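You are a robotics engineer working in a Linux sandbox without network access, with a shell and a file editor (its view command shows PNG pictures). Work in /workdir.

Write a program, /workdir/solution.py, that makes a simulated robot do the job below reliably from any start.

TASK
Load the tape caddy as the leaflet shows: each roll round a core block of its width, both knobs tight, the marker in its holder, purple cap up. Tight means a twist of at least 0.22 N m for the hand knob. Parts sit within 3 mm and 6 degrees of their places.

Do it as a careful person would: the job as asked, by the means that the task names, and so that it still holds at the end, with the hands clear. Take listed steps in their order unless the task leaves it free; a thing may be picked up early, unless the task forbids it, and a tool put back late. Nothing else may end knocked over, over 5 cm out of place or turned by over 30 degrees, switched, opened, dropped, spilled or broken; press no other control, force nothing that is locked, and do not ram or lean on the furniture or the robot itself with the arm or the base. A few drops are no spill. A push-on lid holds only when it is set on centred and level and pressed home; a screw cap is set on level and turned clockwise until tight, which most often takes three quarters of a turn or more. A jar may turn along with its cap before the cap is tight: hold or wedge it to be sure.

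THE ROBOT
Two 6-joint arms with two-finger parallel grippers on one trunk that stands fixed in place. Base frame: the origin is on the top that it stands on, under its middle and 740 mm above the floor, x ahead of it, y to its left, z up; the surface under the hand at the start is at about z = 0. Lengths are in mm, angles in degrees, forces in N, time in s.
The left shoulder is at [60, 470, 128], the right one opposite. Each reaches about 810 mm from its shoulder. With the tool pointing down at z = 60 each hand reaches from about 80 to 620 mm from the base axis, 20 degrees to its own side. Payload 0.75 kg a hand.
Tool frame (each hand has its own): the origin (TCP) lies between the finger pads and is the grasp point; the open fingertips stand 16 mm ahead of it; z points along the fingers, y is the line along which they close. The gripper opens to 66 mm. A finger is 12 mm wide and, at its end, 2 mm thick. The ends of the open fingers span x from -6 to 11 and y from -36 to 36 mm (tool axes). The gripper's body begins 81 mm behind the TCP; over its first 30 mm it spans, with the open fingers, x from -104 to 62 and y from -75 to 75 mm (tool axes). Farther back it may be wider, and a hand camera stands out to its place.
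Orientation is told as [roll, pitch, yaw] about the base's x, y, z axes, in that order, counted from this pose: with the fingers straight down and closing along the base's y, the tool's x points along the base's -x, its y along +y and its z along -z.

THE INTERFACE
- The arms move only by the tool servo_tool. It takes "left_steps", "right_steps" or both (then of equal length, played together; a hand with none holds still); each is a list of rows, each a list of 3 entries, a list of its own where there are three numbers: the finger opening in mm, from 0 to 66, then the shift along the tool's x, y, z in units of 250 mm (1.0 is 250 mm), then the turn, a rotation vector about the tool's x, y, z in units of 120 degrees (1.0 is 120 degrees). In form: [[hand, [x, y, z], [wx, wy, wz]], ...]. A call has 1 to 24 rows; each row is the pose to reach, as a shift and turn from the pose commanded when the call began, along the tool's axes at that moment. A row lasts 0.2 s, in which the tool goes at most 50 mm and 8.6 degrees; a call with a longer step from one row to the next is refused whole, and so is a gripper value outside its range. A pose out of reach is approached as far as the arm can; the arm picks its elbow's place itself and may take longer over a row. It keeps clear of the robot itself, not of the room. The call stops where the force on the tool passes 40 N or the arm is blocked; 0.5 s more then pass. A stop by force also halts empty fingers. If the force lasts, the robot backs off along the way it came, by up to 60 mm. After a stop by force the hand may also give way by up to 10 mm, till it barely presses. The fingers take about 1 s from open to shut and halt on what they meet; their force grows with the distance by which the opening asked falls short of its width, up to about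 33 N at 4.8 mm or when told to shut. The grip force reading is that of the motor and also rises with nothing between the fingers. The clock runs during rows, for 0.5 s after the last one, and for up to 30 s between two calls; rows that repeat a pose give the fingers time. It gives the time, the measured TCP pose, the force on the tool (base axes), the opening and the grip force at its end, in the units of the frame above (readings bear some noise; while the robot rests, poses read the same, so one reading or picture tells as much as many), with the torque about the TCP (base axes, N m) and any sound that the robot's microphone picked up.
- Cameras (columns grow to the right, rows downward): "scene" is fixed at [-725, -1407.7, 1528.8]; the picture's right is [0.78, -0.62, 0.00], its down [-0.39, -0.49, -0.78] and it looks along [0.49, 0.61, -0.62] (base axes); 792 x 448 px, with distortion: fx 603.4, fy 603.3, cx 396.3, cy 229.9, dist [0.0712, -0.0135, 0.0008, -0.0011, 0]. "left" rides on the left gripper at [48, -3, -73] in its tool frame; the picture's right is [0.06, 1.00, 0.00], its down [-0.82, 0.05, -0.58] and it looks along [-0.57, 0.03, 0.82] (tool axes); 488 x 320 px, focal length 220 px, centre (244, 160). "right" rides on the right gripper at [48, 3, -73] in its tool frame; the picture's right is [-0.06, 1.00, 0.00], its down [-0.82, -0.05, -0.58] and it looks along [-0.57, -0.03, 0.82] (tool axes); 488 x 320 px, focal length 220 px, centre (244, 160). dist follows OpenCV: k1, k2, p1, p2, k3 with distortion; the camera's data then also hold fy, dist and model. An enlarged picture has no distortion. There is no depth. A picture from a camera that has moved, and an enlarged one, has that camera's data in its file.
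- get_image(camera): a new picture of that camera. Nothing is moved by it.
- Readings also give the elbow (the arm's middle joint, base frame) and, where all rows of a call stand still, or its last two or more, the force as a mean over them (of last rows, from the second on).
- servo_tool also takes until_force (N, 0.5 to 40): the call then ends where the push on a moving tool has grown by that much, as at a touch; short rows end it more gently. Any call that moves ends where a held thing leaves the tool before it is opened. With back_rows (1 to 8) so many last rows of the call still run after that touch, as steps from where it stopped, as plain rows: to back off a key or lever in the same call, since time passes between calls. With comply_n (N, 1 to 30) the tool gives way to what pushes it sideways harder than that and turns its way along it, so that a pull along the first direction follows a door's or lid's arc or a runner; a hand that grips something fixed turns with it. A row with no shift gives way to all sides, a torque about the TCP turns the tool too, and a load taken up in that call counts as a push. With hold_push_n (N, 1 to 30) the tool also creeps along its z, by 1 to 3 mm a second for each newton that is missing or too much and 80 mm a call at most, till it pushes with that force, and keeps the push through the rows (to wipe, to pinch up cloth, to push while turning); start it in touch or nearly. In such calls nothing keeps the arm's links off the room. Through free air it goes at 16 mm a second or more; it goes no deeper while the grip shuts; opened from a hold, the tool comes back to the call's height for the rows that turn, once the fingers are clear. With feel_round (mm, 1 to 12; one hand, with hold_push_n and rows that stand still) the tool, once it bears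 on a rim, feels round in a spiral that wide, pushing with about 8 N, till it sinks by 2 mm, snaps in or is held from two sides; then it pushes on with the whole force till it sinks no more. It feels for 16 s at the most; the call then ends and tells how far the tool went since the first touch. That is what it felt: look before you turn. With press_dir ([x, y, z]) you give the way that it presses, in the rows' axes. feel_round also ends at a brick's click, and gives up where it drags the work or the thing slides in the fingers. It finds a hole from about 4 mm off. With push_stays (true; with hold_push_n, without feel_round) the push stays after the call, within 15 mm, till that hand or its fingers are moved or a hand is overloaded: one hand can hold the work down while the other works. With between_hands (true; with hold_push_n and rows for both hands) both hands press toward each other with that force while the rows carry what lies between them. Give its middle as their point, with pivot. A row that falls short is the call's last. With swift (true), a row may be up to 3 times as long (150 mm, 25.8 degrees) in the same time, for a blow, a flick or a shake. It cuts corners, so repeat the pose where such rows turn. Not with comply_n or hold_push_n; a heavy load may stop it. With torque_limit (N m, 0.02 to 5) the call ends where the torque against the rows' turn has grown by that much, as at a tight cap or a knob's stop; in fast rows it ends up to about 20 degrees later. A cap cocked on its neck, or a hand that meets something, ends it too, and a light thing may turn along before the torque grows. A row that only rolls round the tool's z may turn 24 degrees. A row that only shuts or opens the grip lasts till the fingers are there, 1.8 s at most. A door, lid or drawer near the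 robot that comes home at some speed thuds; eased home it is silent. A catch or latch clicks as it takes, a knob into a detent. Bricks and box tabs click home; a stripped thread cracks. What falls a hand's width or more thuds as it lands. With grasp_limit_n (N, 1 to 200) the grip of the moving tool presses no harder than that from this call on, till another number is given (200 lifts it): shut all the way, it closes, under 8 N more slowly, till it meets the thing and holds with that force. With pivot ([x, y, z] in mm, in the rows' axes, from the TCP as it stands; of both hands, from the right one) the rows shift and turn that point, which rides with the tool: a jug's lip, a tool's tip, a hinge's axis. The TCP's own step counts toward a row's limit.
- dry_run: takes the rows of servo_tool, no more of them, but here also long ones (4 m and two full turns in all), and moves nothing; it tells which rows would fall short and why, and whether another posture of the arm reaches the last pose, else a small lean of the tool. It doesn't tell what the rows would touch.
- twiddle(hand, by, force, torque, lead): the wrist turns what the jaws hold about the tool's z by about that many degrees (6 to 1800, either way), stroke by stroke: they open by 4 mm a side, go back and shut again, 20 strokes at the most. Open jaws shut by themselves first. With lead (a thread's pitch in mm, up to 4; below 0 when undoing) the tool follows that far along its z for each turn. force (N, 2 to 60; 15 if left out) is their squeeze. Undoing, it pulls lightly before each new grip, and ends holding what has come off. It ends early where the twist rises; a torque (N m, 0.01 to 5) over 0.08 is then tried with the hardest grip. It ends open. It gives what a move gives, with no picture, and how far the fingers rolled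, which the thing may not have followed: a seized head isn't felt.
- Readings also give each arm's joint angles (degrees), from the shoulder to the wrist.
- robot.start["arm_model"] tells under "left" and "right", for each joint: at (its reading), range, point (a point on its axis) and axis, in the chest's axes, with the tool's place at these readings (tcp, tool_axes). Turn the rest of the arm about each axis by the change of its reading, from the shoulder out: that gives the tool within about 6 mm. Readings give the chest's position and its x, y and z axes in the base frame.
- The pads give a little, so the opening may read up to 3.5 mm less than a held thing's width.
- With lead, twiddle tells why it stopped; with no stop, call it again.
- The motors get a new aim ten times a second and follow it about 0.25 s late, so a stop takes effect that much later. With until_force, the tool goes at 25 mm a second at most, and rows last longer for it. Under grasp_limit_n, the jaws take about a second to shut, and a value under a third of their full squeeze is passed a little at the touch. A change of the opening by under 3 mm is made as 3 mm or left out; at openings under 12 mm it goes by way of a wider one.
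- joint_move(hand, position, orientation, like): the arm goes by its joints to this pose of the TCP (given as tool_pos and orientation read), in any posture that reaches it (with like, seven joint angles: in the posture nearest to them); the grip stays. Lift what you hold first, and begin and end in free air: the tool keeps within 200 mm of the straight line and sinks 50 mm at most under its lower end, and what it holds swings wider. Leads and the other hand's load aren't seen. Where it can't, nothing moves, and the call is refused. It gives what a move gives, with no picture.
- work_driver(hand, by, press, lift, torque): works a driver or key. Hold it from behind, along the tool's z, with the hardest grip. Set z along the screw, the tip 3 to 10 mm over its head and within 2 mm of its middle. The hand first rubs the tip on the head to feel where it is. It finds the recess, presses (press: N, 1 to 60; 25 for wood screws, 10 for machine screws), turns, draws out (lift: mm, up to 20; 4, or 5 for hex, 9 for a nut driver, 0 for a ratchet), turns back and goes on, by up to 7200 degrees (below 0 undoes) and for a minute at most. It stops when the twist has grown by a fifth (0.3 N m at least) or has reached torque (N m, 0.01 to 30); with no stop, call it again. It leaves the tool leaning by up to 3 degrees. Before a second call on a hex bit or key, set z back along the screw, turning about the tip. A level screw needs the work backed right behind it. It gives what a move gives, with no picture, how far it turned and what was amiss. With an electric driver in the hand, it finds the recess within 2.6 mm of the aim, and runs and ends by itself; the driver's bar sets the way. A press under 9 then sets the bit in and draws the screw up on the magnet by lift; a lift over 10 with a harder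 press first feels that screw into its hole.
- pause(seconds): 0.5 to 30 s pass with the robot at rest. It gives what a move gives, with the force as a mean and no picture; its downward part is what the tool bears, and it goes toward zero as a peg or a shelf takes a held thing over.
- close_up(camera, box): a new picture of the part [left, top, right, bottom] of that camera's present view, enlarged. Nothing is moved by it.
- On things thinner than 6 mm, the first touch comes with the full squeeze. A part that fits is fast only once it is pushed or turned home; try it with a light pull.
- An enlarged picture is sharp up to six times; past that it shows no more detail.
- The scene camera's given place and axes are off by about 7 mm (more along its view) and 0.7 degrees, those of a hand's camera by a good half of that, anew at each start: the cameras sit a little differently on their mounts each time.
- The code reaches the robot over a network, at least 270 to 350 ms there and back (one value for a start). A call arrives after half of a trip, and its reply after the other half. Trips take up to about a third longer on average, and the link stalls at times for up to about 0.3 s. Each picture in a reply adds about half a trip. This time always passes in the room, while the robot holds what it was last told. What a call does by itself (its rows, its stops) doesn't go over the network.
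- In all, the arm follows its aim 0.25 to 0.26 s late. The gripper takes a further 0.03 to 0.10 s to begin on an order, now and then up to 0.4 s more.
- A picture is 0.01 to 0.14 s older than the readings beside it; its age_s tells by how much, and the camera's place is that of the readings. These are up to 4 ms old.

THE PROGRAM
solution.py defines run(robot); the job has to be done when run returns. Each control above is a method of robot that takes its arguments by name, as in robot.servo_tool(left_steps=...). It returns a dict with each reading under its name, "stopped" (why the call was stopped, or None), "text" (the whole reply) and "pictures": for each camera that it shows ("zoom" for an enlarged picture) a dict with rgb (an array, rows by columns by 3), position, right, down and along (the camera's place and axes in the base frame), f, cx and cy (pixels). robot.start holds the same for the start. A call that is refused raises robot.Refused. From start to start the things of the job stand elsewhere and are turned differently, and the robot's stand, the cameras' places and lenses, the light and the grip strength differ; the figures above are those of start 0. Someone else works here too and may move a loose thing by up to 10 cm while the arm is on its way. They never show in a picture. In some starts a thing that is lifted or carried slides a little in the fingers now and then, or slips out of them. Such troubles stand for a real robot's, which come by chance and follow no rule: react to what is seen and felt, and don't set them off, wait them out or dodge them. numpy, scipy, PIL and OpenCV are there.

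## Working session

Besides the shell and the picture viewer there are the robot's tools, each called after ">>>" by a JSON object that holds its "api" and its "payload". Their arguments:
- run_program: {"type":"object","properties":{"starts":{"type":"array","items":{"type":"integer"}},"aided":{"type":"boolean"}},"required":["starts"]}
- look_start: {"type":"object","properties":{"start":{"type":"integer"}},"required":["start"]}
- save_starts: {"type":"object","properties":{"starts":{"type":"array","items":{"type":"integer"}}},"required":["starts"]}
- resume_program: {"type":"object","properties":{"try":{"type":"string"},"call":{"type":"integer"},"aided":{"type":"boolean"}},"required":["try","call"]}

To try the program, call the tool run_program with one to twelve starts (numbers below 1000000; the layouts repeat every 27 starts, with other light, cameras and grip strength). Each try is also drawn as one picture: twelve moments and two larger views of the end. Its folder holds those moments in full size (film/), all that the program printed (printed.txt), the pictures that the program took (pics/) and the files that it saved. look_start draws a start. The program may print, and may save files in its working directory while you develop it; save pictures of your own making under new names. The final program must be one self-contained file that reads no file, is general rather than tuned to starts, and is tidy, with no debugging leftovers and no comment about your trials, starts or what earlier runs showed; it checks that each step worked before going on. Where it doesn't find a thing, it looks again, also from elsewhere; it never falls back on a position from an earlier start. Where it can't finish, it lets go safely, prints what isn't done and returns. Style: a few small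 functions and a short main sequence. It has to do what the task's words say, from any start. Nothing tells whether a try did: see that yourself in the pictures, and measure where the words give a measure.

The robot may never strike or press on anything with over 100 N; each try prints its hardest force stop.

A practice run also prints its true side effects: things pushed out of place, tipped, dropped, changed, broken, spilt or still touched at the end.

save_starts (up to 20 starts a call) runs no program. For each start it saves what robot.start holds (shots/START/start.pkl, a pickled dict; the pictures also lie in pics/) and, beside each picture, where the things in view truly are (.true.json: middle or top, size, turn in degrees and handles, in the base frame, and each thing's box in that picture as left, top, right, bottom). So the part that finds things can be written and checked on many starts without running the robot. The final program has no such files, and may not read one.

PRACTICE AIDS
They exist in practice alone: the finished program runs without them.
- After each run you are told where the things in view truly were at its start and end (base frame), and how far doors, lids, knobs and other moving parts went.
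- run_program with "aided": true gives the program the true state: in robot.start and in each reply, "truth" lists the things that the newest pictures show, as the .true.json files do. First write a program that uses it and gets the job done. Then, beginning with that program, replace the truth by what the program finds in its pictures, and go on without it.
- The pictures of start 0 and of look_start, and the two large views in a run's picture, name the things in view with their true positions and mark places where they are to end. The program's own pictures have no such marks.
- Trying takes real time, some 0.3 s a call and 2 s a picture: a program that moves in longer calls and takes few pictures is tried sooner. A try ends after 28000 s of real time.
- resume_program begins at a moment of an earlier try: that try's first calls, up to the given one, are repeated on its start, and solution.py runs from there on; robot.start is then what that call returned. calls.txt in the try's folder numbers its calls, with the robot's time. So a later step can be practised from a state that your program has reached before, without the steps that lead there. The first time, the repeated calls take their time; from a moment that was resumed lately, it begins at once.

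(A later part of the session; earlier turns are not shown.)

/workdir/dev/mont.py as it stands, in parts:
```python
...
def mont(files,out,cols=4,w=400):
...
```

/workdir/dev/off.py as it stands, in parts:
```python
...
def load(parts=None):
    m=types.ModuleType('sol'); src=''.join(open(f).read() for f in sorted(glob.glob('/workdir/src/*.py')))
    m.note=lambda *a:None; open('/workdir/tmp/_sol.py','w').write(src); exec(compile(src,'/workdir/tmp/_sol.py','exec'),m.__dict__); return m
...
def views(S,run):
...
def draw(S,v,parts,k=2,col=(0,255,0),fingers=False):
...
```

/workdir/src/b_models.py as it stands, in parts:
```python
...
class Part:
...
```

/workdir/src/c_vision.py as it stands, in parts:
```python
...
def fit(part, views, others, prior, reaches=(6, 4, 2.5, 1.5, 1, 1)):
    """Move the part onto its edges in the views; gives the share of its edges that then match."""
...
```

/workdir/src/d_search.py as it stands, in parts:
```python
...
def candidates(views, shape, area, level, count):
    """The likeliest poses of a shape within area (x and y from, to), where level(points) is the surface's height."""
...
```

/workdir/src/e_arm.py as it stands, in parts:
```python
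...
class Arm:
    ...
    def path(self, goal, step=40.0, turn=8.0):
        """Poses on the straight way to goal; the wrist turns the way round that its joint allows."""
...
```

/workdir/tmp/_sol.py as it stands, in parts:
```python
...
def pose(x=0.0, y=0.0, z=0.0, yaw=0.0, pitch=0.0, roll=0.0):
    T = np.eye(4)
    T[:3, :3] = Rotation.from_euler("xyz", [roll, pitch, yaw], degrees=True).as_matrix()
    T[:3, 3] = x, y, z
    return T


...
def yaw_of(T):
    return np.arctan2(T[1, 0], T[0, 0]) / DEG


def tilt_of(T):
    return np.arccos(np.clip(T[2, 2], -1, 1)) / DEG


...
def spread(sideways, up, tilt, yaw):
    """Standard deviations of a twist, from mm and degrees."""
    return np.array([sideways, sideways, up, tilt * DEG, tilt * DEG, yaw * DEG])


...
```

```bash
cd /workdir && cat src/c_vision.py src/d_search.py
```

```text
# ---------------------------------------------------------------- pictures

FINGER = ((16, 6, 3), (-10, 13, 11), (-45, 25, 22), (-75, 25, 24))  # z, half width, thickness
PAD_X = 2.5


def finger_hulls(gap, margin):
    """The two fingers as bounding planes in the tool frame."""
    hulls = []
    for side in (-1, 1):
        corners = [(PAD_X + x, side * (gap / 2 + y), z) for z, half, thick in FINGER for x in (-half, half) for y in (0, thick)]
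        hulls.append(ConvexHull(corners).equations - [0, 0, 0, margin])
    return hulls


def behind(points, eye, hull):
    """Which points does a convex body hide from eye?"""
    outside, rate = points @ hull[:, :3].T + hull[:, 3], (eye - points) @ hull[:, :3].T
    crossing = -outside / np.where(np.abs(rate) < 1e-9, 1e-9, rate)
    return np.where(rate < 0, crossing, 0).max(1) < np.where(rate >= 0, crossing, 1).min(1)


class View:
    """One picture of a hand camera, with the arm's readings at that moment."""

    def __init__(self, arm, picture):
        self.arm, self.joints, self.read_tool, self.gap = arm, arm.joints(), arm.read_tool(), arm.gap()
        self.image = cv2.GaussianBlur(picture["rgb"].astype(np.float32), (0, 0), 0.7)
        self.focal, self.centre = picture["f"], np.array([picture["cx"], picture["cy"]]) - 0.5
        u, _, vt = np.linalg.svd(np.array([picture[k] for k in ("right", "down", "along")]).T)
        camera = pose(*picture["position"])
        camera[:3, :3] = u @ vt
        self.mount = inv(self.read_tool) @ camera
        self.update()

    def update(self):
        self.tool = self.arm.bend(self.joints) @ self.read_tool
        self.camera = self.tool @ nudged(self.mount, self.arm.errors[MOUNT])

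    def project(self, points):
        local = apply(inv(self.camera), points)
        depth = np.maximum(local[..., 2], 1e-3)
        return self.centre + self.focal * local[..., :2] / depth[..., None], depth

    def sample(self, pixels):
        return cv2.remap(self.image, pixels.astype(np.float32), None, cv2.INTER_LINEAR, borderMode=cv2.BORDER_REPLICATE)

    def shows(self, points, parts=()):
        """Which points lie in the picture, hidden neither by a finger nor by one of the parts?"""
        pixels, depth = self.project(points)
        seen = (depth > 15) & (pixels > 3).all(1) & (pixels < np.array(self.image.shape[1::-1]) - 4).all(1)
        bodies = [(self.tool, hull) for hull in finger_hulls(self.gap, self.arm.doubt)]
        bodies += [(part.pose, hull + [0, 0, 0, 0.7]) for part in parts for hull in part.shape.hulls]
        for frame, hull in bodies:
            local = inv(frame)
            seen[seen] = ~behind(apply(local, points[seen]), apply(local, self.camera[:3, 3]), hull)
        return seen


def nearest_edges(view, pixels, normals, reach):
    """The offset (pixels) and clearness (0 to 1) of the likeliest edge across each model point."""
    offsets = np.arange(-np.ceil(reach) - 1.5, np.ceil(reach) + 1.6, 0.5)
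    line = pixels[:, None] + offsets[:, None] * normals[:, None]
    along = np.c_[-normals[:, 1], normals[:, 0]][:, None]
    left, middle, right = (view.sample(line + k * along) for k in (-1.5, 0, 1.5))
    colour = (left + middle + right) / 3
    slope = np.linalg.norm(colour[:, 2:] - colour[:, :-2], axis=2)
    askew = np.linalg.norm(left - right, axis=2)[:, 1:-1] / 3
    contrast = ((slope - askew) / (colour.mean(2)[:, 1:-1] + 40))[:, 1:-1]
    peak = (slope[:, 1:-1] >= slope[:, 2:]) & (slope[:, 1:-1] > slope[:, :-2])
    merit = peak * np.sqrt(np.clip(contrast, 0, 0.2)) * np.exp(-(offsets[2:-2] / reach) ** 2)
    row, best = np.arange(len(pixels)), merit.argmax(1)
    a, b, c = (slope[row, best + k] for k in range(3))
    offset = offsets[best + 2] + np.clip(0.25 * (a - c) / np.minimum(a - 2 * b + c, -1e-6), -0.5, 0.5)
    return offset, np.clip((contrast[row, best] - 0.012) / 0.04, 0, 1) * peak[row, best]


def edge_evidence(view, part, others, reach):
    """Normal equations for a twist of the part, the length of its edges in view and how much of that matches."""
    points, steps = part.shape.edges(apply(inv(part.pose), view.camera[:3, 3]))
    points, steps = apply(part.pose, points), steps @ part.pose[:3, :3].T
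    seen = view.shows(points, [part] + [other for other in others if other is not part])
    if seen.sum() < 8:
        return np.zeros((6, 6)), np.zeros(6), 0.0, 0.0
    points, steps = points[seen], steps[seen]
    pixels, depth = view.project(points)
    tangents = view.project(points + steps)[0] - pixels
    length = np.linalg.norm(tangents, axis=1) + 1e-9
    normals = np.c_[tangents[:, 1], -tangents[:, 0]] / length[:, None]
    scale = view.focal / depth
    reach = np.clip(reach * np.median(scale), 2, 30)
    offset, clearness = nearest_edges(view, pixels, normals, reach)
    pull = np.c_[normals, -(normals * (pixels - view.centre)).sum(1) / view.focal] * scale[:, None]
    pull = pull @ view.camera[:3, :3].T
    rows = np.c_[pull, np.cross(points - part.pose[:3, 3], pull)]
    noise = np.hypot(0.5, 0.25 * scale)
    share = np.minimum(length / 6, 1)
    weight = share * clearness / noise ** 2 / (1 + (offset / np.maximum(noise, reach / 3)) ** 2)
    matched = share @ (np.sqrt(clearness) * (np.abs(offset) < 2 * noise))
    return rows.T @ (weight[:, None] * rows), rows.T @ (weight * offset), share.sum(), matched


def softened(view, part, H, g):
    """The normal equations, allowing for what calibration leaves of the camera's error."""
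    lever = np.eye(6)
    lever[:3, 3:] = np.cross(np.eye(3), part.pose[:3, 3] - view.camera[:3, 3]).T
    slack = inv(np.eye(6) + H @ lever @ np.diag(spread(0.3, 0.3, 0.08, 0.08) ** 2) @ lever.T)
    return slack @ H, slack @ g


def fit(part, views, others, prior, reaches=(6, 4, 2.5, 1.5, 1, 1)):
    """Move the part onto its edges in the views; gives the share of its edges that then match."""
    start, stiffness = part.pose, np.diag(prior ** -2.0)
    for reach in reaches:
        H, g, seen, matched = stiffness, stiffness @ twist_to(part.pose, start), 0.0, 0.0
        for view in views:
            h, pull, length, good = edge_evidence(view, part, others, reach)
            h, pull = softened(view, part, h, pull)
            H, g, seen, matched = H + h, g + pull, seen + length, matched + good
        part.pose = nudged(part.pose, np.linalg.solve(H, g))
    return matched / (seen + 3)


# ---------------------------------------------------------------- finding things

def likeness(colours, reference):
    """1 for the reference's tint, falling to 0 for other tints, whatever the brightness."""
    tint = [np.asarray(c) / (np.max(c, axis=-1, keepdims=True) + 1) for c in (colours, reference)]
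    return np.exp(-((tint[0] - tint[1]) ** 2).sum(-1) / 0.25 ** 2)


def face_points(shape):
    """Points on the top face of a shape."""
    rim = trace(shape.outline, shape.top)[0]
    rim = rim[::max(1, len(rim) // 24)]
    return rim * [0.9, 0.9, 1] if shape in ROLLS else rim * [0.7, 0.7, 1]


def plan_maps(views, grid, colour):
    """Over a grid of points: edge strength in eight directions, and likeness to a colour."""
    maps, count = np.zeros((9,) + grid.shape[:2], np.float32), np.full(grid.shape[:2], 0.3, np.float32)
    for view in views:
        near = np.linalg.norm(grid[..., :2] - view.camera[:2, 3], axis=2) < 1.6 * view.camera[2, 3] + 50
        seen = near.copy()
        seen[near] = view.shows(grid[near])
        plan = cv2.GaussianBlur(view.sample(view.project(grid)[0]), (0, 0), 0.8)
        dx, dy = np.gradient(plan / 1.0, axis=(0, 1))
        slopes = np.array([np.linalg.norm(dx * np.cos(a) + dy * np.sin(a), axis=2) for a in np.arange(8) * np.pi / 8])
        slopes /= np.maximum(slopes.max(0), 0.04 * (plan.mean(2) + 40))
        maps[:8] += seen * (slopes ** 2 - np.roll(slopes, 4, axis=0) ** 2)
        maps[8] += seen * likeness(plan, colour)
        count += seen
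    return maps / count


def candidates(views, shape, area, level, count):
    """The likeliest poses of a shape within area (x and y from, to), where level(points) is the surface's height."""
    cell = 4.0 if shape in (CADDY, TRAY) else 2.0
    grid = np.stack(np.meshgrid(np.arange(*area[:2], cell), np.arange(*area[2:], cell), [0.0], indexing="ij"), -1)[:, :, 0]
    grid[..., 2] = level(grid) + shape.top
    on_top = np.flatnonzero(np.abs(shape.points[:, 2] - shape.top) < 1.5)
    on_top = on_top[::max(1, len(on_top) // 70)]
    radius = np.linalg.norm(shape.outline, axis=1).max()
    pad, size = int(radius / cell) + 2, grid.shape[:2]
    maps = np.pad(plan_maps(views, grid, shape.colour), ((0, 0), (pad, pad), (pad, pad)))
    best, best_yaw = np.full(size, -9.0), np.zeros(size)
    for yaw in np.arange(0, shape.period or 1, 1.5 * cell / radius / DEG) - (90 if shape is CADDY else 0):
        T, score = pose(yaw=yaw), np.zeros(size, np.float32)
        steps = apply(T, shape.steps[on_top])
        directions = np.round(np.arctan2(steps[:, 0], -steps[:, 1]) / np.pi * 8).astype(int) % 8
        face = face_points(shape)
        for layers, points, weight in ((directions, shape.points[on_top], 1.0), ([8] * len(face), face, 0.4)):
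            for layer, (i, j) in zip(layers, np.round(apply(T, points)[:, :2] / cell).astype(int) + pad):
                score += maps[layer, i:i + size[0], j:j + size[1]] * np.float32(weight / len(points))
        best_yaw[score > best] = yaw
        best = np.maximum(best, score)
    found = []
    for _ in range(count):
        at = np.unravel_index(best.argmax(), size)
        found.append(pose(*grid[at][:2], grid[at][2] - shape.top, best_yaw[at]))
        best[np.linalg.norm(grid[..., :2] - grid[at][:2], axis=2) < 20] = -9
    return found


def face_colour(views, part, others):
    """The median colour of the part's top face, or None where no view shows it."""
    points = apply(part.pose, face_points(part.shape))
    colours = [view.sample(view.project(points)[0][None])[0][view.shows(points, others)] for view in views]
    return np.median(np.vstack(colours), axis=0) if sum(map(len, colours)) >= 6 else None
```

```bash
cd /workdir && cat src/e_arm.py src/f_calib.py; cat dev/off.py dev/dbg.py dev/build.py dev/e5.py
```

```text
# ---------------------------------------------------------------- the arms

OPEN = 66.0
JOINTS = [0, 1, 3, 4, 5, 6]
OFFSETS, SAG, MOUNT = slice(0, 6), slice(6, 8), slice(8, 14)
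ERROR_SPREAD = np.r_[np.full(6, 2 * DEG), 0.5 * DEG, 0.5 * DEG, spread(3, 3, 0.4, 0.4)]


class Link:
    """The robot's controls, with the latest readings kept."""

    def __init__(self, robot):
        self.robot, self.state = robot, robot.start

    def call(self, control, **arguments):
        reply = getattr(self.robot, control)(**arguments)
        if "left_tool_pos" in reply:
            self.state = reply
        return reply


class Arm:
    def __init__(self, link, name):
        self.link, self.name = link, name
        self.side = 1 if name == "left" else -1
        self.model = link.robot.start["arm_model"][name]
        self.chest = np.array(link.robot.start["chest position"])
        self.errors = np.zeros(14)  # joint offsets, sag of shoulder and elbow, camera mount
        self.doubt = 6.0            # how far the fingers may be from where the camera expects them
        self.asked_gap, self.held, self.grip = OPEN, None, None

    def read(self, key):
        return self.link.state[f"{self.name}_{key}"]

    def joints(self):
        return np.array(self.read("joint angles"))[JOINTS]

    def gap(self):
        return self.read("finger_gap")

    def read_tool(self):
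        return pose(*self.read("tool_pos"), *self.read("orientation")[::-1]) @ DOWN

    def chain(self, joints):
        """A point on each joint's axis, the axes and the tool's pose at these joint angles."""
        T, points, axes = pose(*self.chest), [], []
        for j, angle in zip(JOINTS, joints):
            point, axis = np.array(self.model["point"][j]), np.array(self.model["axis"][j])
            points.append(apply(T, point))
            axes.append(T[:3, :3] @ axis)
            T = T @ turn_about(point, axis, (angle - self.model["at"][j]) * DEG)
        tool = pose(*self.model["tcp"])
        tool[:3, :3] = np.array(self.model["tool_axes"]).T
        return np.array(points), np.array(axes), T @ tool

    def error_angles(self, points, axes):
        """How each joint's true angle depends on the offsets and the sag."""
        table = np.eye(6, 8)
        for k, j in enumerate((1, 2)):
            table[j, 6 + k] = np.cross(points[4] - points[j], [0, 0, -1]) @ axes[j] / 500
        return table

    def bend(self, joints):
        """The motion that takes a pose as read to the true one."""
        points, axes, _ = self.chain(joints)
        T = np.eye(4)
        for point, axis, angle in zip(points, axes, self.error_angles(points, axes) @ self.errors[:8]):
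            T = T @ turn_about(point, axis, angle)
        return T

    def tool(self):
        return self.bend(self.joints()) @ self.read_tool()

    def look(self):
        return View(self, self.link.call("get_image", camera=self.name)["pictures"][self.name])

    def rows(self, poses, gap=None):
        """The rows that lead through these true poses."""
        back = inv(self.tool())
        shifts = [twist_to(np.eye(4), back @ T) for T in poses]
        gap = self.asked_gap if gap is None else gap
        return {f"{self.name}_steps": [[gap, list(s[:3] / 250), list(s[3:] / DEG / 120)] for s in shifts]}

    def follow(self, poses, gap=None, **options):
        if gap is not None:
            self.asked_gap = gap
        reply = self.link.call("servo_tool", **self.rows(poses), **options)
        if self.held:
            self.held.pose = self.tool() @ self.grip
        if reply["stopped"]: note("stopped", self.name, reply["stopped"], self.tool()[:3, 3])  #DBG
        return reply["stopped"]

    def path(self, goal, step=40.0, turn=8.0):
        """Poses on the straight way to goal; the wrist turns the way round that its joint allows."""
        start = self.tool()
        first, last = (wrapped(yaw_of(T @ DOWN) + 40 * self.side) for T in (start, goal))
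        rest = twist_to(start, nudged(goal, np.r_[0, 0, 0, 0, 0, (first - last) * DEG]))
        angle = abs(last - first) + np.linalg.norm(rest[3:]) / DEG
        count = int(max(np.linalg.norm(rest[:3]) / step, angle / turn)) + 1
        return [nudged(nudged(start, t * rest), np.r_[0, 0, 0, 0, 0, t * (last - first) * DEG])
                for t in np.arange(1, count + 1) / count]

    def move(self, goal, gap=None, step=40.0):
        while True:
            poses = self.path(goal, step)
            stopped = self.follow(poses[:20] + poses[:20][-1:], gap)
            if stopped:
                raise Trouble(f"the {self.name} arm was stopped: {stopped}")
            if len(poses) <= 20:
                return
            if np.linalg.norm(twist_to(self.tool(), poses[19]) / spread(60, 60, 20, 20)) > 1:
                raise Trouble(f"the {self.name} arm fell short")

    def settle(self, goal, within=0.7, gap=None, tries=8):
        """Come to goal with every joint moving as it will on the way down, so that friction is taken up."""
        for attempt in range(tries):
            tool = self.tool()
            error = twist_to(tool, goal)
            if attempt and (np.abs(error) < spread(within, 2.5, 0.6, 0.5 * within + 0.1)).all():
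                break
            points, axes, _ = self.chain(self.joints())
            rates = np.vstack([np.cross(axes, tool[:3, 3] - points).T, axes.T])
            sinking = np.linalg.lstsq(rates, [0, 0, -1, 0, 0, 0], rcond=None)[0] / DEG
            senses = np.where(np.abs(sinking) > 0.02, np.sign(sinking), 1)
            back = -rates @ (senses * [0.6, 2.2, 1.8, 1.0, 1.3, 1.0] * DEG)
            back[2] = max(back[2], 18)
            aim = nudged(tool, error * (1 if attempt < 2 else 0.7))
            stopped = self.follow([nudged(aim, back * k) for k in (0.7, 1, 1, 0.7, 0.4, 0.2, 0, 0)], gap)
            if stopped:
                raise Trouble(f"the {self.name} arm was stopped: {stopped}")
        note("settle", attempt, twist_to(self.tool(), goal) / spread(1, 1, 1, 1))  #DBG

    def reaches(self, goal):
        poses = self.path(goal, 200, 45)
        return "fall short" not in self.link.call("dry_run", **self.rows(poses))["text"]


# ---------------------------------------------------------------- calibration

def camera_rates(view, origin):
    """The camera's twist about origin for a change in each of its arm's errors."""
    points, axes, _ = view.arm.chain(view.joints)
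    joints = np.vstack([np.cross(axes, origin - points).T, axes.T]) @ view.arm.error_angles(points, axes)
    tool = view.tool[:3, :3]
    mount = np.block([[tool, np.cross(tool.T, origin - view.camera[:3, 3]).T], [np.zeros((3, 3)), tool]])
    return np.hstack([joints, mount])


def adjust(arms, views, parts, evidence):
    """One least-squares step for the arms' errors and the places of parts that stand level."""
    first = {arm: 14 * k for k, arm in enumerate(arms)}
    first.update({part: 14 * len(arms) + 3 * k for k, part in enumerate(parts)})
    stiffness = np.r_[np.tile(ERROR_SPREAD, len(arms)), np.tile([100, 100, 0.2], len(parts))] ** -2.0
    H = np.diag(stiffness)
    g = -stiffness * np.concatenate([arm.errors for arm in arms] + [np.zeros(3 * len(parts))])
    level = np.eye(6)[:, [0, 1, 5]]
    for view in views:
        for part in parts:
            h, pull = evidence(view, part)
            rates = np.hstack([-camera_rates(view, part.pose[:3, 3]), level])
            at = np.r_[first[view.arm] + np.arange(14), first[part] + np.arange(3)]
            H[np.ix_(at, at)] += rates.T @ h @ rates
            g[at] += rates.T @ pull
    step = np.linalg.solve(H, g)
    for arm in arms:
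        arm.errors = arm.errors + step[first[arm]:][:14]
    for part in parts:
        part.pose = nudged(part.pose, level @ step[first[part]:][:3])
    for view in views:
        view.update()

# offline helpers: rebuild Views from logged runs
import sys,os,glob,json,pickle,types
import numpy as np, cv2
sys.path.insert(0,'/workdir/dev'); from mont import mont
np.set_printoptions(precision=2,suppress=True,linewidth=190)
def load(parts=None):
    m=types.ModuleType('sol'); src=''.join(open(f).read() for f in sorted(glob.glob('/workdir/src/*.py')))
    m.note=lambda *a:None; open('/workdir/tmp/_sol.py','w').write(src); exec(compile(src,'/workdir/tmp/_sol.py','exec'),m.__dict__); return m
def loadpic(path):
    d=json.load(open(path[:-4]+'.json')); d={k:(np.array(v) if isinstance(v,list) else v) for k,v in d.items()}
    d['rgb']=cv2.imread(path)[:,:,::-1].copy(); return d
class Fake:
    def __init__(s,start): s.start=start; s.last=start; s.Refused=Exception
def views(S,run):
    log=pickle.load(open(run+'/log.pkl','rb')); fs=[f for f in sorted(glob.glob(run+'/pics/*.png'),key=lambda f:int(os.path.basename(f).split('_')[0])) if '/000_' not in f]
    link=S.Link(Fake(log[0][2])); arms={h:S.Arm(link,h) for h in('left','right')}; out=[];k=0
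    for i,(n,kw,r) in enumerate(log):
        if 'left_tool_pos' in r: link.state=r
        if n in('get_image','close_up'):
            if kw['camera']!='scene':
                v=S.View(arms[kw['camera']],loadpic(fs[k])); v.file=fs[k]; v.i=i; v.truth=r.get('truth'); out.append(v)
            k+=1
    return log,arms,out
def draw(S,v,parts,k=2,col=(0,255,0),fingers=False):
    im=cv2.resize(np.clip(v.image[:,:,::-1],0,255).astype(np.uint8),None,fx=k,fy=k,interpolation=cv2.INTER_CUBIC)
    for p in parts:
        X=S.apply(p.pose,p.shape.edges(S.apply(S.inv(p.pose),v.camera[:3,3]))[0]); X=X[v.shows(X,parts)]
        for u in v.project(X)[0]: cv2.circle(im,(int((u[0]+.5)*k),int((u[1]+.5)*k)),1,col,-1)
    if fingers:
        for s in(-1,1):
            for xs in(-1,1):
                for ys in(0,1):
                    u=v.project(S.apply(v.tool,[(xs*h,s*(v.gap/2+ys*t),z) for z,h,t in S.FINGER]))[0]
                    cv2.polylines(im,[np.clip((u+.5)*k,-3000,3000).astype(np.int32)],False,(0,255,255),1)
    return im
# ---- dev only
import pickle, time, traceback
_out=[]; _link=[None]
def note(*a):
    with np.printoptions(precision=2,suppress=True,linewidth=200):
        _out.append(f"[{_link[0].n if _link[0] else 0} {_link[0].t if _link[0] else 0:.0f}] "+' '.join(f'{x:.2f}' if isinstance(x,float) else str(x) for x in a))
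class Log:
    def __init__(s,robot):
        s.r=robot; s.log=[]; s.Refused=robot.Refused; s.start=robot.start; s.n=0; s.t=0; s.add('start',{},robot.start); _link[0]=s; s.snaps={}
    def add(s,n,k,r):
        d={a:b for a,b in r.items() if a not in('pictures',)}
        d['pictures']={c:{a:b for a,b in p.items() if a!='rgb'} for c,p in r.get('pictures',{}).items()}
        s.log.append((n,k,d)); s.t=r.get('t',s.t)
    def __getattr__(s,n):
        def f(**k):
            r=getattr(s.r,n)(**k); s.n+=1; s.add(n,k,r); return r
        return f
def dev_wrap(fn):
    def run(robot):
        rb=Log(robot)
        try: fn(rb)
        except Exception: note(traceback.format_exc()); print(traceback.format_exc()[-600:])
        finally:
            pickle.dump(rb.log,open('log.pkl','wb')); pickle.dump(rb.snaps,open('snaps.pkl','wb')); open('out.txt','w').write('\n'.join(_out)+'\n')
    return run
# build.py [final | experiment.py]
import sys,glob
src=''.join(open(f).read() for f in sorted(glob.glob('/workdir/src/*.py')))
if sys.argv[1:]==['final']:
    src=''.join(l for l in src.splitlines(True) if '#DBG' not in l)
else:
    src+=open('/workdir/dev/dbg.py').read()+''.join(open(f).read() for f in sys.argv[1:])+'\nrun=dev_wrap(run)\n'
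compile(src,'solution.py','exec'); open('/workdir/solution.py','w').write(src.rstrip()+'\n')
CADDY_LOOKS = ((250, 90, 250, 0, 0), (330, 150, 240, 70, 0), (390, 100, 210, 90, 0), (390, 70, 200, 125, 0), (380, 160, 220, 90, -20), (350, 50, 200, 45, 0), (270, 10, 190, -10, 0), (240, 40, 210, 20, 15))
SURVEY_LOOKS = ((200, 130, 250, -10, 0), (190, 290, 280, 0, 0), (320, 290, 280, 0, 0), (430, 330, 230, 0, 0), (340, 310, 260, -85, 0), (310, 400, 260, 100, 0), (330, 300, 260, 165, 0))
def run(robot):
    link=Link(robot); L,R=Arm(link,'left'),Arm(link,'right')
    L.move(pose(250,350,280)@DOWN)
    for a in (R,L):
        for x,y,z,yaw,p in CADDY_LOOKS+SURVEY_LOOKS:
            G=pose(x,a.side*y,z,-a.side*yaw,p)@DOWN; a.move(G); a.look(); note(a.name,twist_to(a.tool(),G)/spread(1,1,1,1),a.joints())
        a.move(pose(250,a.side*350,280)@DOWN)
    import os; print(os.getcwd(),os.path.exists('/workdir/NOTES.md'))
```

```bash
cd /workdir && ls runs runs/008_start2 runs/008_start2/pics | head -120; cat runs/008_start2/out.txt | cut -c1-200; cat dev/mont.py
```

```text
runs:
002_start1
003_start6
004_start0
005_start0
005_start4
006_start0
007_start0
008_start10
008_start12
008_start2
008_start7

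runs/008_start2:
calls.txt
film
film.png
log.pkl
out.txt
pics
printed.txt
snaps.pkl
solution.py

runs/008_start2/pics:
000_left.json
000_left.png
000_right.json
000_right.png
000_scene.json
000_scene.png
003_right.json
003_right.png
006_right.json
006_right.png
009_right.json
009_right.png
011_right.json
011_right.png
014_right.json
014_right.png
016_right.json
016_right.png
019_right.json
019_right.png
021_right.json
021_right.png
024_right.json
024_right.png
026_right.json
026_right.png
028_right.json
028_right.png
031_right.json
031_right.png
034_right.json
034_right.png
038_right.json
038_right.png
041_right.json
041_right.png
046_left.json
046_left.png
049_left.json
049_left.png
051_left.json
051_left.png
053_left.json
053_left.png
056_left.json
056_left.png
058_left.json
058_left.png
061_left.json
061_left.png
063_left.json
063_left.png
066_left.json
066_left.png
068_left.json
068_left.png
070_left.json
070_left.png
073_left.json
073_left.png
076_left.json
076_left.png
080_left.json
080_left.png
083_left.json
083_left.png
[3 5] right [ 0.6 -0.1  1.4  0.6  0.4 -0.1] [63.8 13.7 68.1 -0.5 98.6 63.5]
[5 8] right [-0.9  -1.2   4.2   0.4  -0.36  0.3 ] [ 49.8  12.6  72.    0.   95.9 -19.9]
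[7 11] right [ 2.4  0.9 -5.3 -0.3 -0.  -0.3] [ 48.3  29.   50.8   0.2 100.  -41.9]
[9 13] right [-3.1   0.5  -0.3  -0.09  0.3   0.4 ] [ 50.3  36.6  40.5  -0.2 102.6 -74.4]
[11 16] right [-1.4  -1.7   8.4   0.5  -0.66 -0.54] [ 37.1   9.2  83.6  16.3  76.4 -55.7]
[13 19] right [ 1.4   2.3  -8.4  -0.56  0.85  0.1 ] [ 55.5  32.2  46.7  -0.4 100.2  10.5]
[15 22] right [-2.   -2.2   4.7   0.39 -0.07  0.2 ] [65.4 32.6 50.4  0.  97.4 75.5]
[17 25] right [ 1.8  -0.2  -0.7   0.24  0.19 -0.08] [ 63.2  31.4  49.   10.6 110.6  46. ]
[19 28] right [-1.8  -0.2   1.5  -0.1  -0.59 -0.2 ] [67.   2.  83.8  0.7 94.4 76.8]
[21 30] right [ 2.3 -0.1 -2.3 -1.   0.5  0.3] [ 54.4 -25.9 104.8   0.2 100.1  54.7]
[23 33] right [ 1.6  3.   0.7  0.1 -0.2  0.1] [34.4 -8.  89.3  0.1 99.  34.5]
[25 35] right [ 0.  -0.2  0.7  0.1 -0.5 -0.1] [20.8  7.4 80.5  0.1 92.7 20.7]
[27 39] right [-4.6  -1.8   2.4  -0.01  0.1  -0.1 ] [ 29.7  -5.9  91.2   0.   94.7 114.5]
[30 46] right [ 0.4   1.4  -0.7   0.18  0.13 -0.1 ] [ 15.6 -18.7 103.2  -0.3  95.5 -84.6]
[32 50] right [ 3.7   2.5  -0.2  -0.07  0.12  0.5 ] [  32.2   -8.4   93.3   -0.1   94.9 -132.3]
[36 59] left [ 1.8 -2.6  0.8 -0.1 -0.1  0.2] [63.4 12.9 69.1  0.1 98.1 63.2]
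[38 62] left [-0.2   1.9   2.8  -0.72 -0.37 -0.2 ] [ 50.1  12.8  71.6  -0.2  96.5 -19.7]
[40 64] left [ 1.5 -1.6 -5.5  0.5  0.4 -0.1] [ 48.3  28.6  51.3   0.   99.5 -41.6]
[42 67] left [-1.3  -0.2   0.    0.06  0.08  0.  ] [ 50.4  36.5  40.8  -0.1 102.6 -74.7]
[44 70] left [-1.5   1.    7.   -0.8  -0.85  0.4 ] [ 37.1   9.3  83.2  16.2  76.9 -55.4]
[46 73] left [ 0.1  -1.7  -7.9   0.78  0.78 -0.2 ] [ 55.4  32.4  46.4  -0.2 100.1  10.4]
[48 76] left [-0.7   1.4   3.   -0.49 -0.09 -0.  ] [65.5 32.5 50.3 -0.1 97.7 75.5]
[50 79] left [ 1.9   1.    4.2  -0.22 -0.03 -0.15] [ 63.2  31.3  50.   10.8 109.6  46. ]
[52 82] left [-1.9  0.5 -1.5  0.   0.   0.1] [67.4  2.  83.1  0.  94.9 77.2]
[54 84] left [ 0.6 -0.5 -2.1  1.   0.3 -0.1] [ 53.9 -25.7 104.7   0.4 100.1  53.9]
[56 86] left [ 3.6 -2.5  1.1  0.1 -0.4 -0.1] [34.5 -8.1 89.5  0.3 99.  34.6]
[58 89] left [ 1.1 -0.7 -1.3 -0.1 -0.4  0.1] [20.7  7.1 80.5  0.1 92.9 20.5]
[60 93] left [-5.9   2.3   4.8  -0.19  0.12  0.2 ] [ 29.7  -5.7  91.4  -0.2  94.3 114.4]
[63 100] left [ 0.4  -0.3   0.4  -0.21 -0.06 -0.1 ] [ 15.8 -18.5 103.2  -0.2  95.5 -84.2]
[65 104] left [ 2.6 -3.2 -0.6  0.   0.  -0.4] [  32.    -8.2   93.     0.    95.1 -132.7]
import sys,cv2,numpy as np,os
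def mont(files,out,cols=4,w=400):
    ims=[]
    for f in files:
        im=cv2.imread(f) if isinstance(f,str) else f
        im=cv2.resize(im,(w,int(w*im.shape[0]/im.shape[1])),interpolation=cv2.INTER_AREA)
        if isinstance(f,str): cv2.putText(im,os.path.basename(f)[:-4],(4,16),0,.5,(0,255,255),1)
        ims.append(im)
    h=max(i.shape[0] for i in ims)
    ims=[np.pad(i,((0,h-i.shape[0]),(0,0),(0,0))) for i in ims]
    while len(ims)%cols: ims.append(np.zeros_like(ims[0]))
    cv2.imwrite(out,np.vstack([np.hstack(ims[i:i+cols]) for i in range(0,len(ims),cols)]))
if __name__=='__main__': mont(sys.argv[3:],'tmp/m.png',int(sys.argv[1]),int(sys.argv[2]))
```

```bash
cd /workdir && python3 dev/mont.py 4 400 $(ls runs/008_start2/pics/*right.png | sed -n 1,16p) && echo ok
```

```text
ok
```

View /workdir/tmp/m.png

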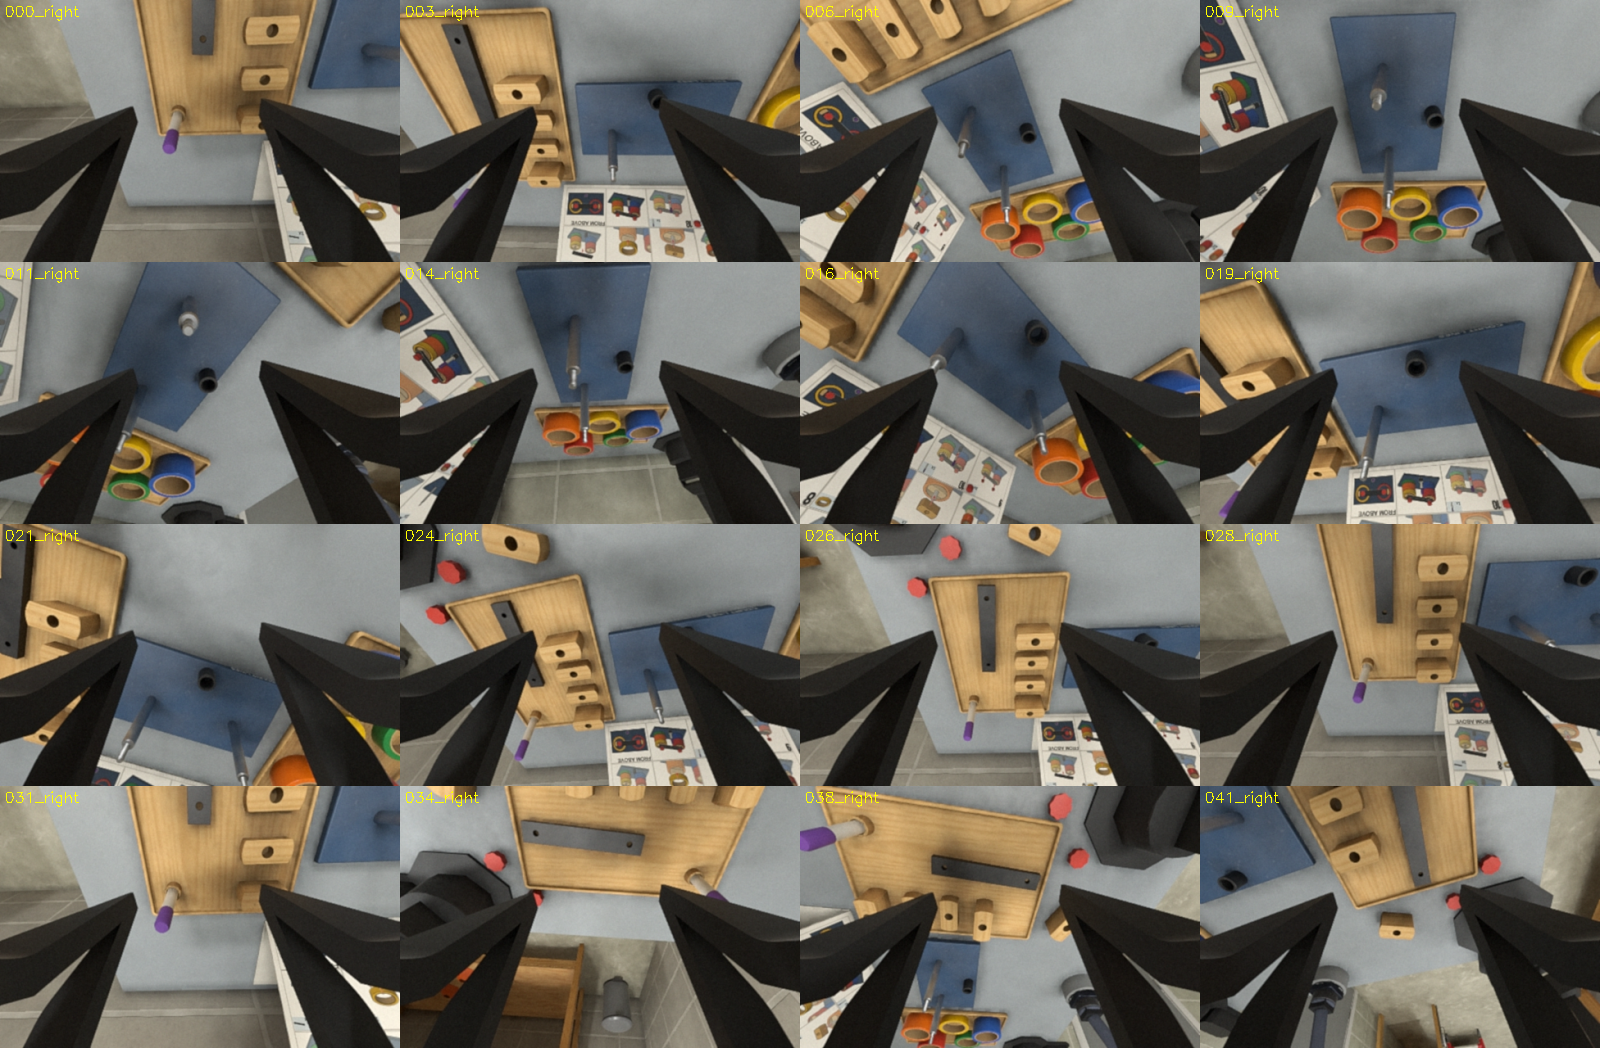

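```bash
cd /workdir && cat > dev/c1.py <<'EOF'
import sys,time; sys.path.insert(0,'/workdir/dev')
from off import *
S=load()
for run in sys.argv[1:]:
    log,arms,V=views(S,run); ims=[]
    tr={t['name']:t for t in log[0][2]['truth']}
    for v in V:
        for t in v.truth or []: tr.setdefault(t['name'],t)
    print(run,[(k,t['centre'],t['yaw']) for k,t in tr.items() if 'base' in k or 'caddy' in k])
    for v in V[:8]+V[15:23]:
        t0=time.time()
        res=[]
        for T in S.candidates([v],S.CADDY,(280,500,-120,120),lambda g:0,3):
            p=S.Part(S.CADDY,T); q=S.fit(p,[v],[],S.spread(30,20,5,8),(25,18,12,8,5,3,2,1.5,1)); res.append((q,p,T))
        q,p,T=max(res,key=lambda r:r[0])
        print(v.arm.name,np.array([r[0] for r in res]),T[:3,3],round(S.yaw_of(T),1),p.pose[:3,3],round(S.yaw_of(p.pose),1),round(S.tilt_of(p.pose),1),round(time.time()-t0,2))
        ims.append(draw(S,v,[p]))
    mont(ims,'tmp/m.png',4,480)
EOF
python3 dev/c1.py runs/008_start7 runs/008_start10 runs/008_start12 runs/008_start2
```

```text
runs/008_start7 [('caddy base', [388.0, -14.0, 72.0], -90.0)]
right [0.43 0.8  0.58] [368. -12.   0.] -0.1 [372.26 -16.12  -1.18] 0.0 0.3 0.15
right [0.36 0.83 0.34] [384. -16.   0.] -4.4 [380.18 -20.61   0.72] -0.2 1.1 0.19
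right [0.88 0.45 0.39] [384. -12.   0.] -2.2 [383.17 -19.58   0.62] -0.2 1.1 0.19
right [0.47 0.37 0.89] [388. -20.   0.] -2.2 [386.32 -18.66   0.62] 0.1 1.1 0.16
right [0.9  0.51 0.39] [384.  -8.   0.] -2.2 [384.36 -17.18   0.98] -0.3 1.3 0.19
right [0.36 0.86 0.45] [376. -16.   0.] -0.1 [378.66 -18.73  -0.39] -0.2 1.4 0.18
right [0.44 0.72 0.37] [372.  -4.   0.] -2.2 [375.3  -15.87  -1.47] -1.4 1.9 0.16
right [0.45 0.48 0.84] [368. -12.   0.] -0.1 [373.34 -20.43   3.23] -0.7 1.2 0.14
left [0.79 0.47 0.45] [384. -24.   0.] -2.2 [408.05 -24.51   7.71] -1.5 10.7 0.15
left [0.89 0.56 0.42] [408. -24.   0.] -0.1 [406.19 -20.6    6.05] -0.7 4.2 0.17
left [0.87 0.61 0.32] [404. -24.   0.] -0.1 [404.01 -22.58   1.99] -0.6 4.4 0.19
left [0.92 0.62 0.45] [400. -24.   0.] -2.2 [399.96 -25.32  -0.26] -0.3 3.5 0.16
left [0.76 0.58 0.83] [400. -32.   0.] -0.1 [403.02 -15.49   2.1 ] -0.4 4.4 0.19
left [0.55 0.9  0.39] [408. -24.   0.] 2.1 [405.05 -23.3    5.67] -0.3 4.3 0.17
left [0.59 0.47 0.86] [400. -20.   0.] 2.1 [398.86 -24.54  15.17] -0.8 3.1 0.15
left [0.66 0.81 0.48] [404. -28.   0.] 10.6 [407.29 -25.2    6.08] -0.4 5.6 0.16
runs/008_start10 [('caddy base', [394.0, -12.0, 72.0], -88.0)]
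right [0.45 0.94 0.58] [384.   0.   0.] 8.5 [386.9   -5.84   4.37] 3.9 0.9 0.15
right [0.85 0.35 0.32] [380.  -4.   0.] 4.2 [380.65 -14.79   3.72] 3.8 0.6 0.18
right [0.45 0.89 0.39] [384.  -8.   0.] 2.1 [383.62 -20.28   4.91] 4.0 0.6 0.18
right [0.37 0.51 0.92] [388. -20.   0.] 2.1 [387.94 -22.25   5.39] 4.0 0.5 0.16
right [0.9  0.7  0.43] [384. -20.   0.] 2.1 [383.23 -19.83   2.62] 4.2 0.5 0.18
right [0.43 0.9  0.49] [384.  -8.   0.] 6.3 [384.25 -13.22   5.71] 4.0 0.7 0.15
right [0.43 0.89 0.93] [396. -12.   0.] 4.2 [391.49  -5.12   5.54] 4.0 0.7 0.15
right [0.37 0.38 0.48] [388. -32.   0.] -0.1 [385.72 -23.28   7.57] 4.5 1.8 0.15
left [0.59 0.7  0.43] [388. -16.   0.] 2.1 [384.32 -13.76  12.55] 4.2 0.1 0.14
left [0.58 0.83 0.33] [396. -20.   0.] 6.3 [394.85 -14.4    5.89] 3.1 1.3 0.19
left [0.61 0.83 0.38] [396. -16.   0.] 2.1 [395.37 -15.46   4.48] 3.0 1.1 0.19
left [0.82 0.59 0.47] [396.  -8.   0.] 2.1 [397.86 -15.45   4.25] 3.2 1.2 0.15
left [0.73 0.86 0.57] [396. -20.   0.] 2.1 [396.26 -12.71   4.07] 3.2 0.9 0.19
left [0.75 0.37 0.85] [396. -28.   0.] 6.3 [390.23 -16.63   5.55] 2.9 2.3 0.17
left [0.5  0.77 0.42] [388. -12.   0.] 6.3 [385.77 -19.63   9.14] 2.8 3.2 0.15
left [0.82 0.52 0.37] [392. -20.   0.] 8.5 [389.98 -13.38   4.9 ] 3.0 1.6 0.16
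runs/008_start12 [('caddy base', [387.0, -15.0, 72.0], -90.0), ('caddy leaflet', [678.0, 0.0, 133.0], -90.0)]
right [0.4  0.8  0.59] [388. -20.   0.] -0.1 [386.34 -19.94   7.57] -1.8 0.4 0.15
right [0.62 0.82 0.35] [384. -12.   0.] -6.5 [390.71 -18.93   0.9 ] -1.8 0.7 0.19
right [0.88 0.39 0.37] [392.  -8.   0.] -2.2 [388.84 -16.03   0.06] -1.8 0.5 0.19
right [0.38 0.9  0.89] [384.   4.   0.] -0.1 [386.93 -14.65   0.02] -1.9 0.3 0.16
right [0.89 0.49 0.39] [388.  -8.   0.] -2.2 [387.31 -15.39  -0.88] -1.5 0.8 0.18
right [0.4  0.87 0.54] [392. -20.   0.] -0.1 [389.39 -16.54   0.91] -1.9 0.6 0.17
right [0.41 0.63 0.66] [384. -20.   0.] -0.1 [388.04 -19.69   2.61] -2.4 1.4 0.15
right [0.84 0.43 0.47] [388. -24.   0.] -0.1 [385.34 -23.48   5.6 ] -2.3 1.2 0.14
left [0.82 0.66 0.46] [364. -24.   0.] -2.2 [364.92 -24.5    6.71] -4.4 2.5 0.15
left [0.85 0.59 0.34] [368. -24.   0.] -4.4 [366.27 -24.3    1.4 ] -4.2 2.2 0.18
left [0.69 0.87 0.47] [372. -20.   0.] -2.2 [370.28 -20.31   2.36] -4.5 2.0 0.18
left [0.64 0.86 0.4 ] [372. -16.   0.] -4.4 [371.48 -17.97   2.26] -4.6 1.6 0.17
left [0.86 0.59 0.47] [372. -24.   0.] -4.4 [373.51 -22.61   7.39] -3.9 1.1 0.19
left [0.9  0.63 0.34] [372. -20.   0.] -6.5 [375.71 -20.96   0.85] -4.5 2.3 0.17
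left [0.75 0.84 0.44] [376.  -4.   0.] -0.1 [378.7  -23.46   1.81] -4.5 3.6 0.16
left [0.87 0.49 0.4 ] [368. -20.   0.] -0.1 [376.72 -30.11  -3.43] -4.7 3.3 0.16
runs/008_start2 [('caddy base', [390.0, -11.0, 72.0], -90.0)]
right [0.51 0.81 0.47] [396.   0.   0.] 4.2 [395.21   0.94  12.83] -0.7 2.6 0.15
right [0.8  0.52 0.8 ] [400.  24.   0.] -0.1 [398.7    1.7   10.89] -1.5 2.4 0.19
right [0.86 0.86 0.41] [400.  16.   0.] -0.1 [395.97   0.72   8.62] -1.5 2.6 0.2
right [0.74 0.77 0.5 ] [392.   0.   0.] 2.1 [393.75   1.03   7.52] -1.5 2.3 0.16
right [0.77 0.88 0.39] [400.  16.   0.] -2.2 [398.2   -3.99   8.9 ] -1.8 1.9 0.19
right [0.36 0.85 0.52] [396.   4.   0.] -2.2 [393.95   2.07   8.72] -1.5 2.5 0.17
right [0.35 0.45 0.86] [396.   0.   0.] -0.1 [391.55  -0.07   9.25] -1.3 2.6 0.16
right [0.87 0.35 0.89] [400. -12.   0.] -2.2 [393.92  -1.57   9.68] -1.7 2.5 0.16
left [0.83 0.29 0.75] [388.  16.   0.] -0.1 [411.52   8.29   5.16] 5.2 7.9 0.15
left [0.84 0.51 0.65] [416.   0.   0.] 8.5 [417.91   4.27   3.33] 5.5 3.0 0.18
left [0.85 0.67 0.4 ] [412. -12.   0.] 4.2 [413.06  -4.1    1.52] 5.6 3.1 0.2
left [0.82 0.52 0.6 ] [408.  -8.   0.] 6.3 [411.34  -7.05   3.94] 6.1 2.9 0.15
left [0.81 0.82 0.48] [408.   0.   0.] 8.5 [406.95   1.49  -1.38] 5.1 0.8 0.19
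left [0.85 0.86 0.43] [408. -16.   0.] 6.3 [404.59  -1.86   6.52] 5.8 2.6 0.17
left [0.68 0.52 0.44] [384.   4.   0.] 10.6 [401.77   1.05   2.79] 5.7 8.4 0.16
left [0.48 0.25 0.3 ] [408. -16.   0.] -0.1 [408.66  -5.6    5.68] 2.4 6.0 0.16
```

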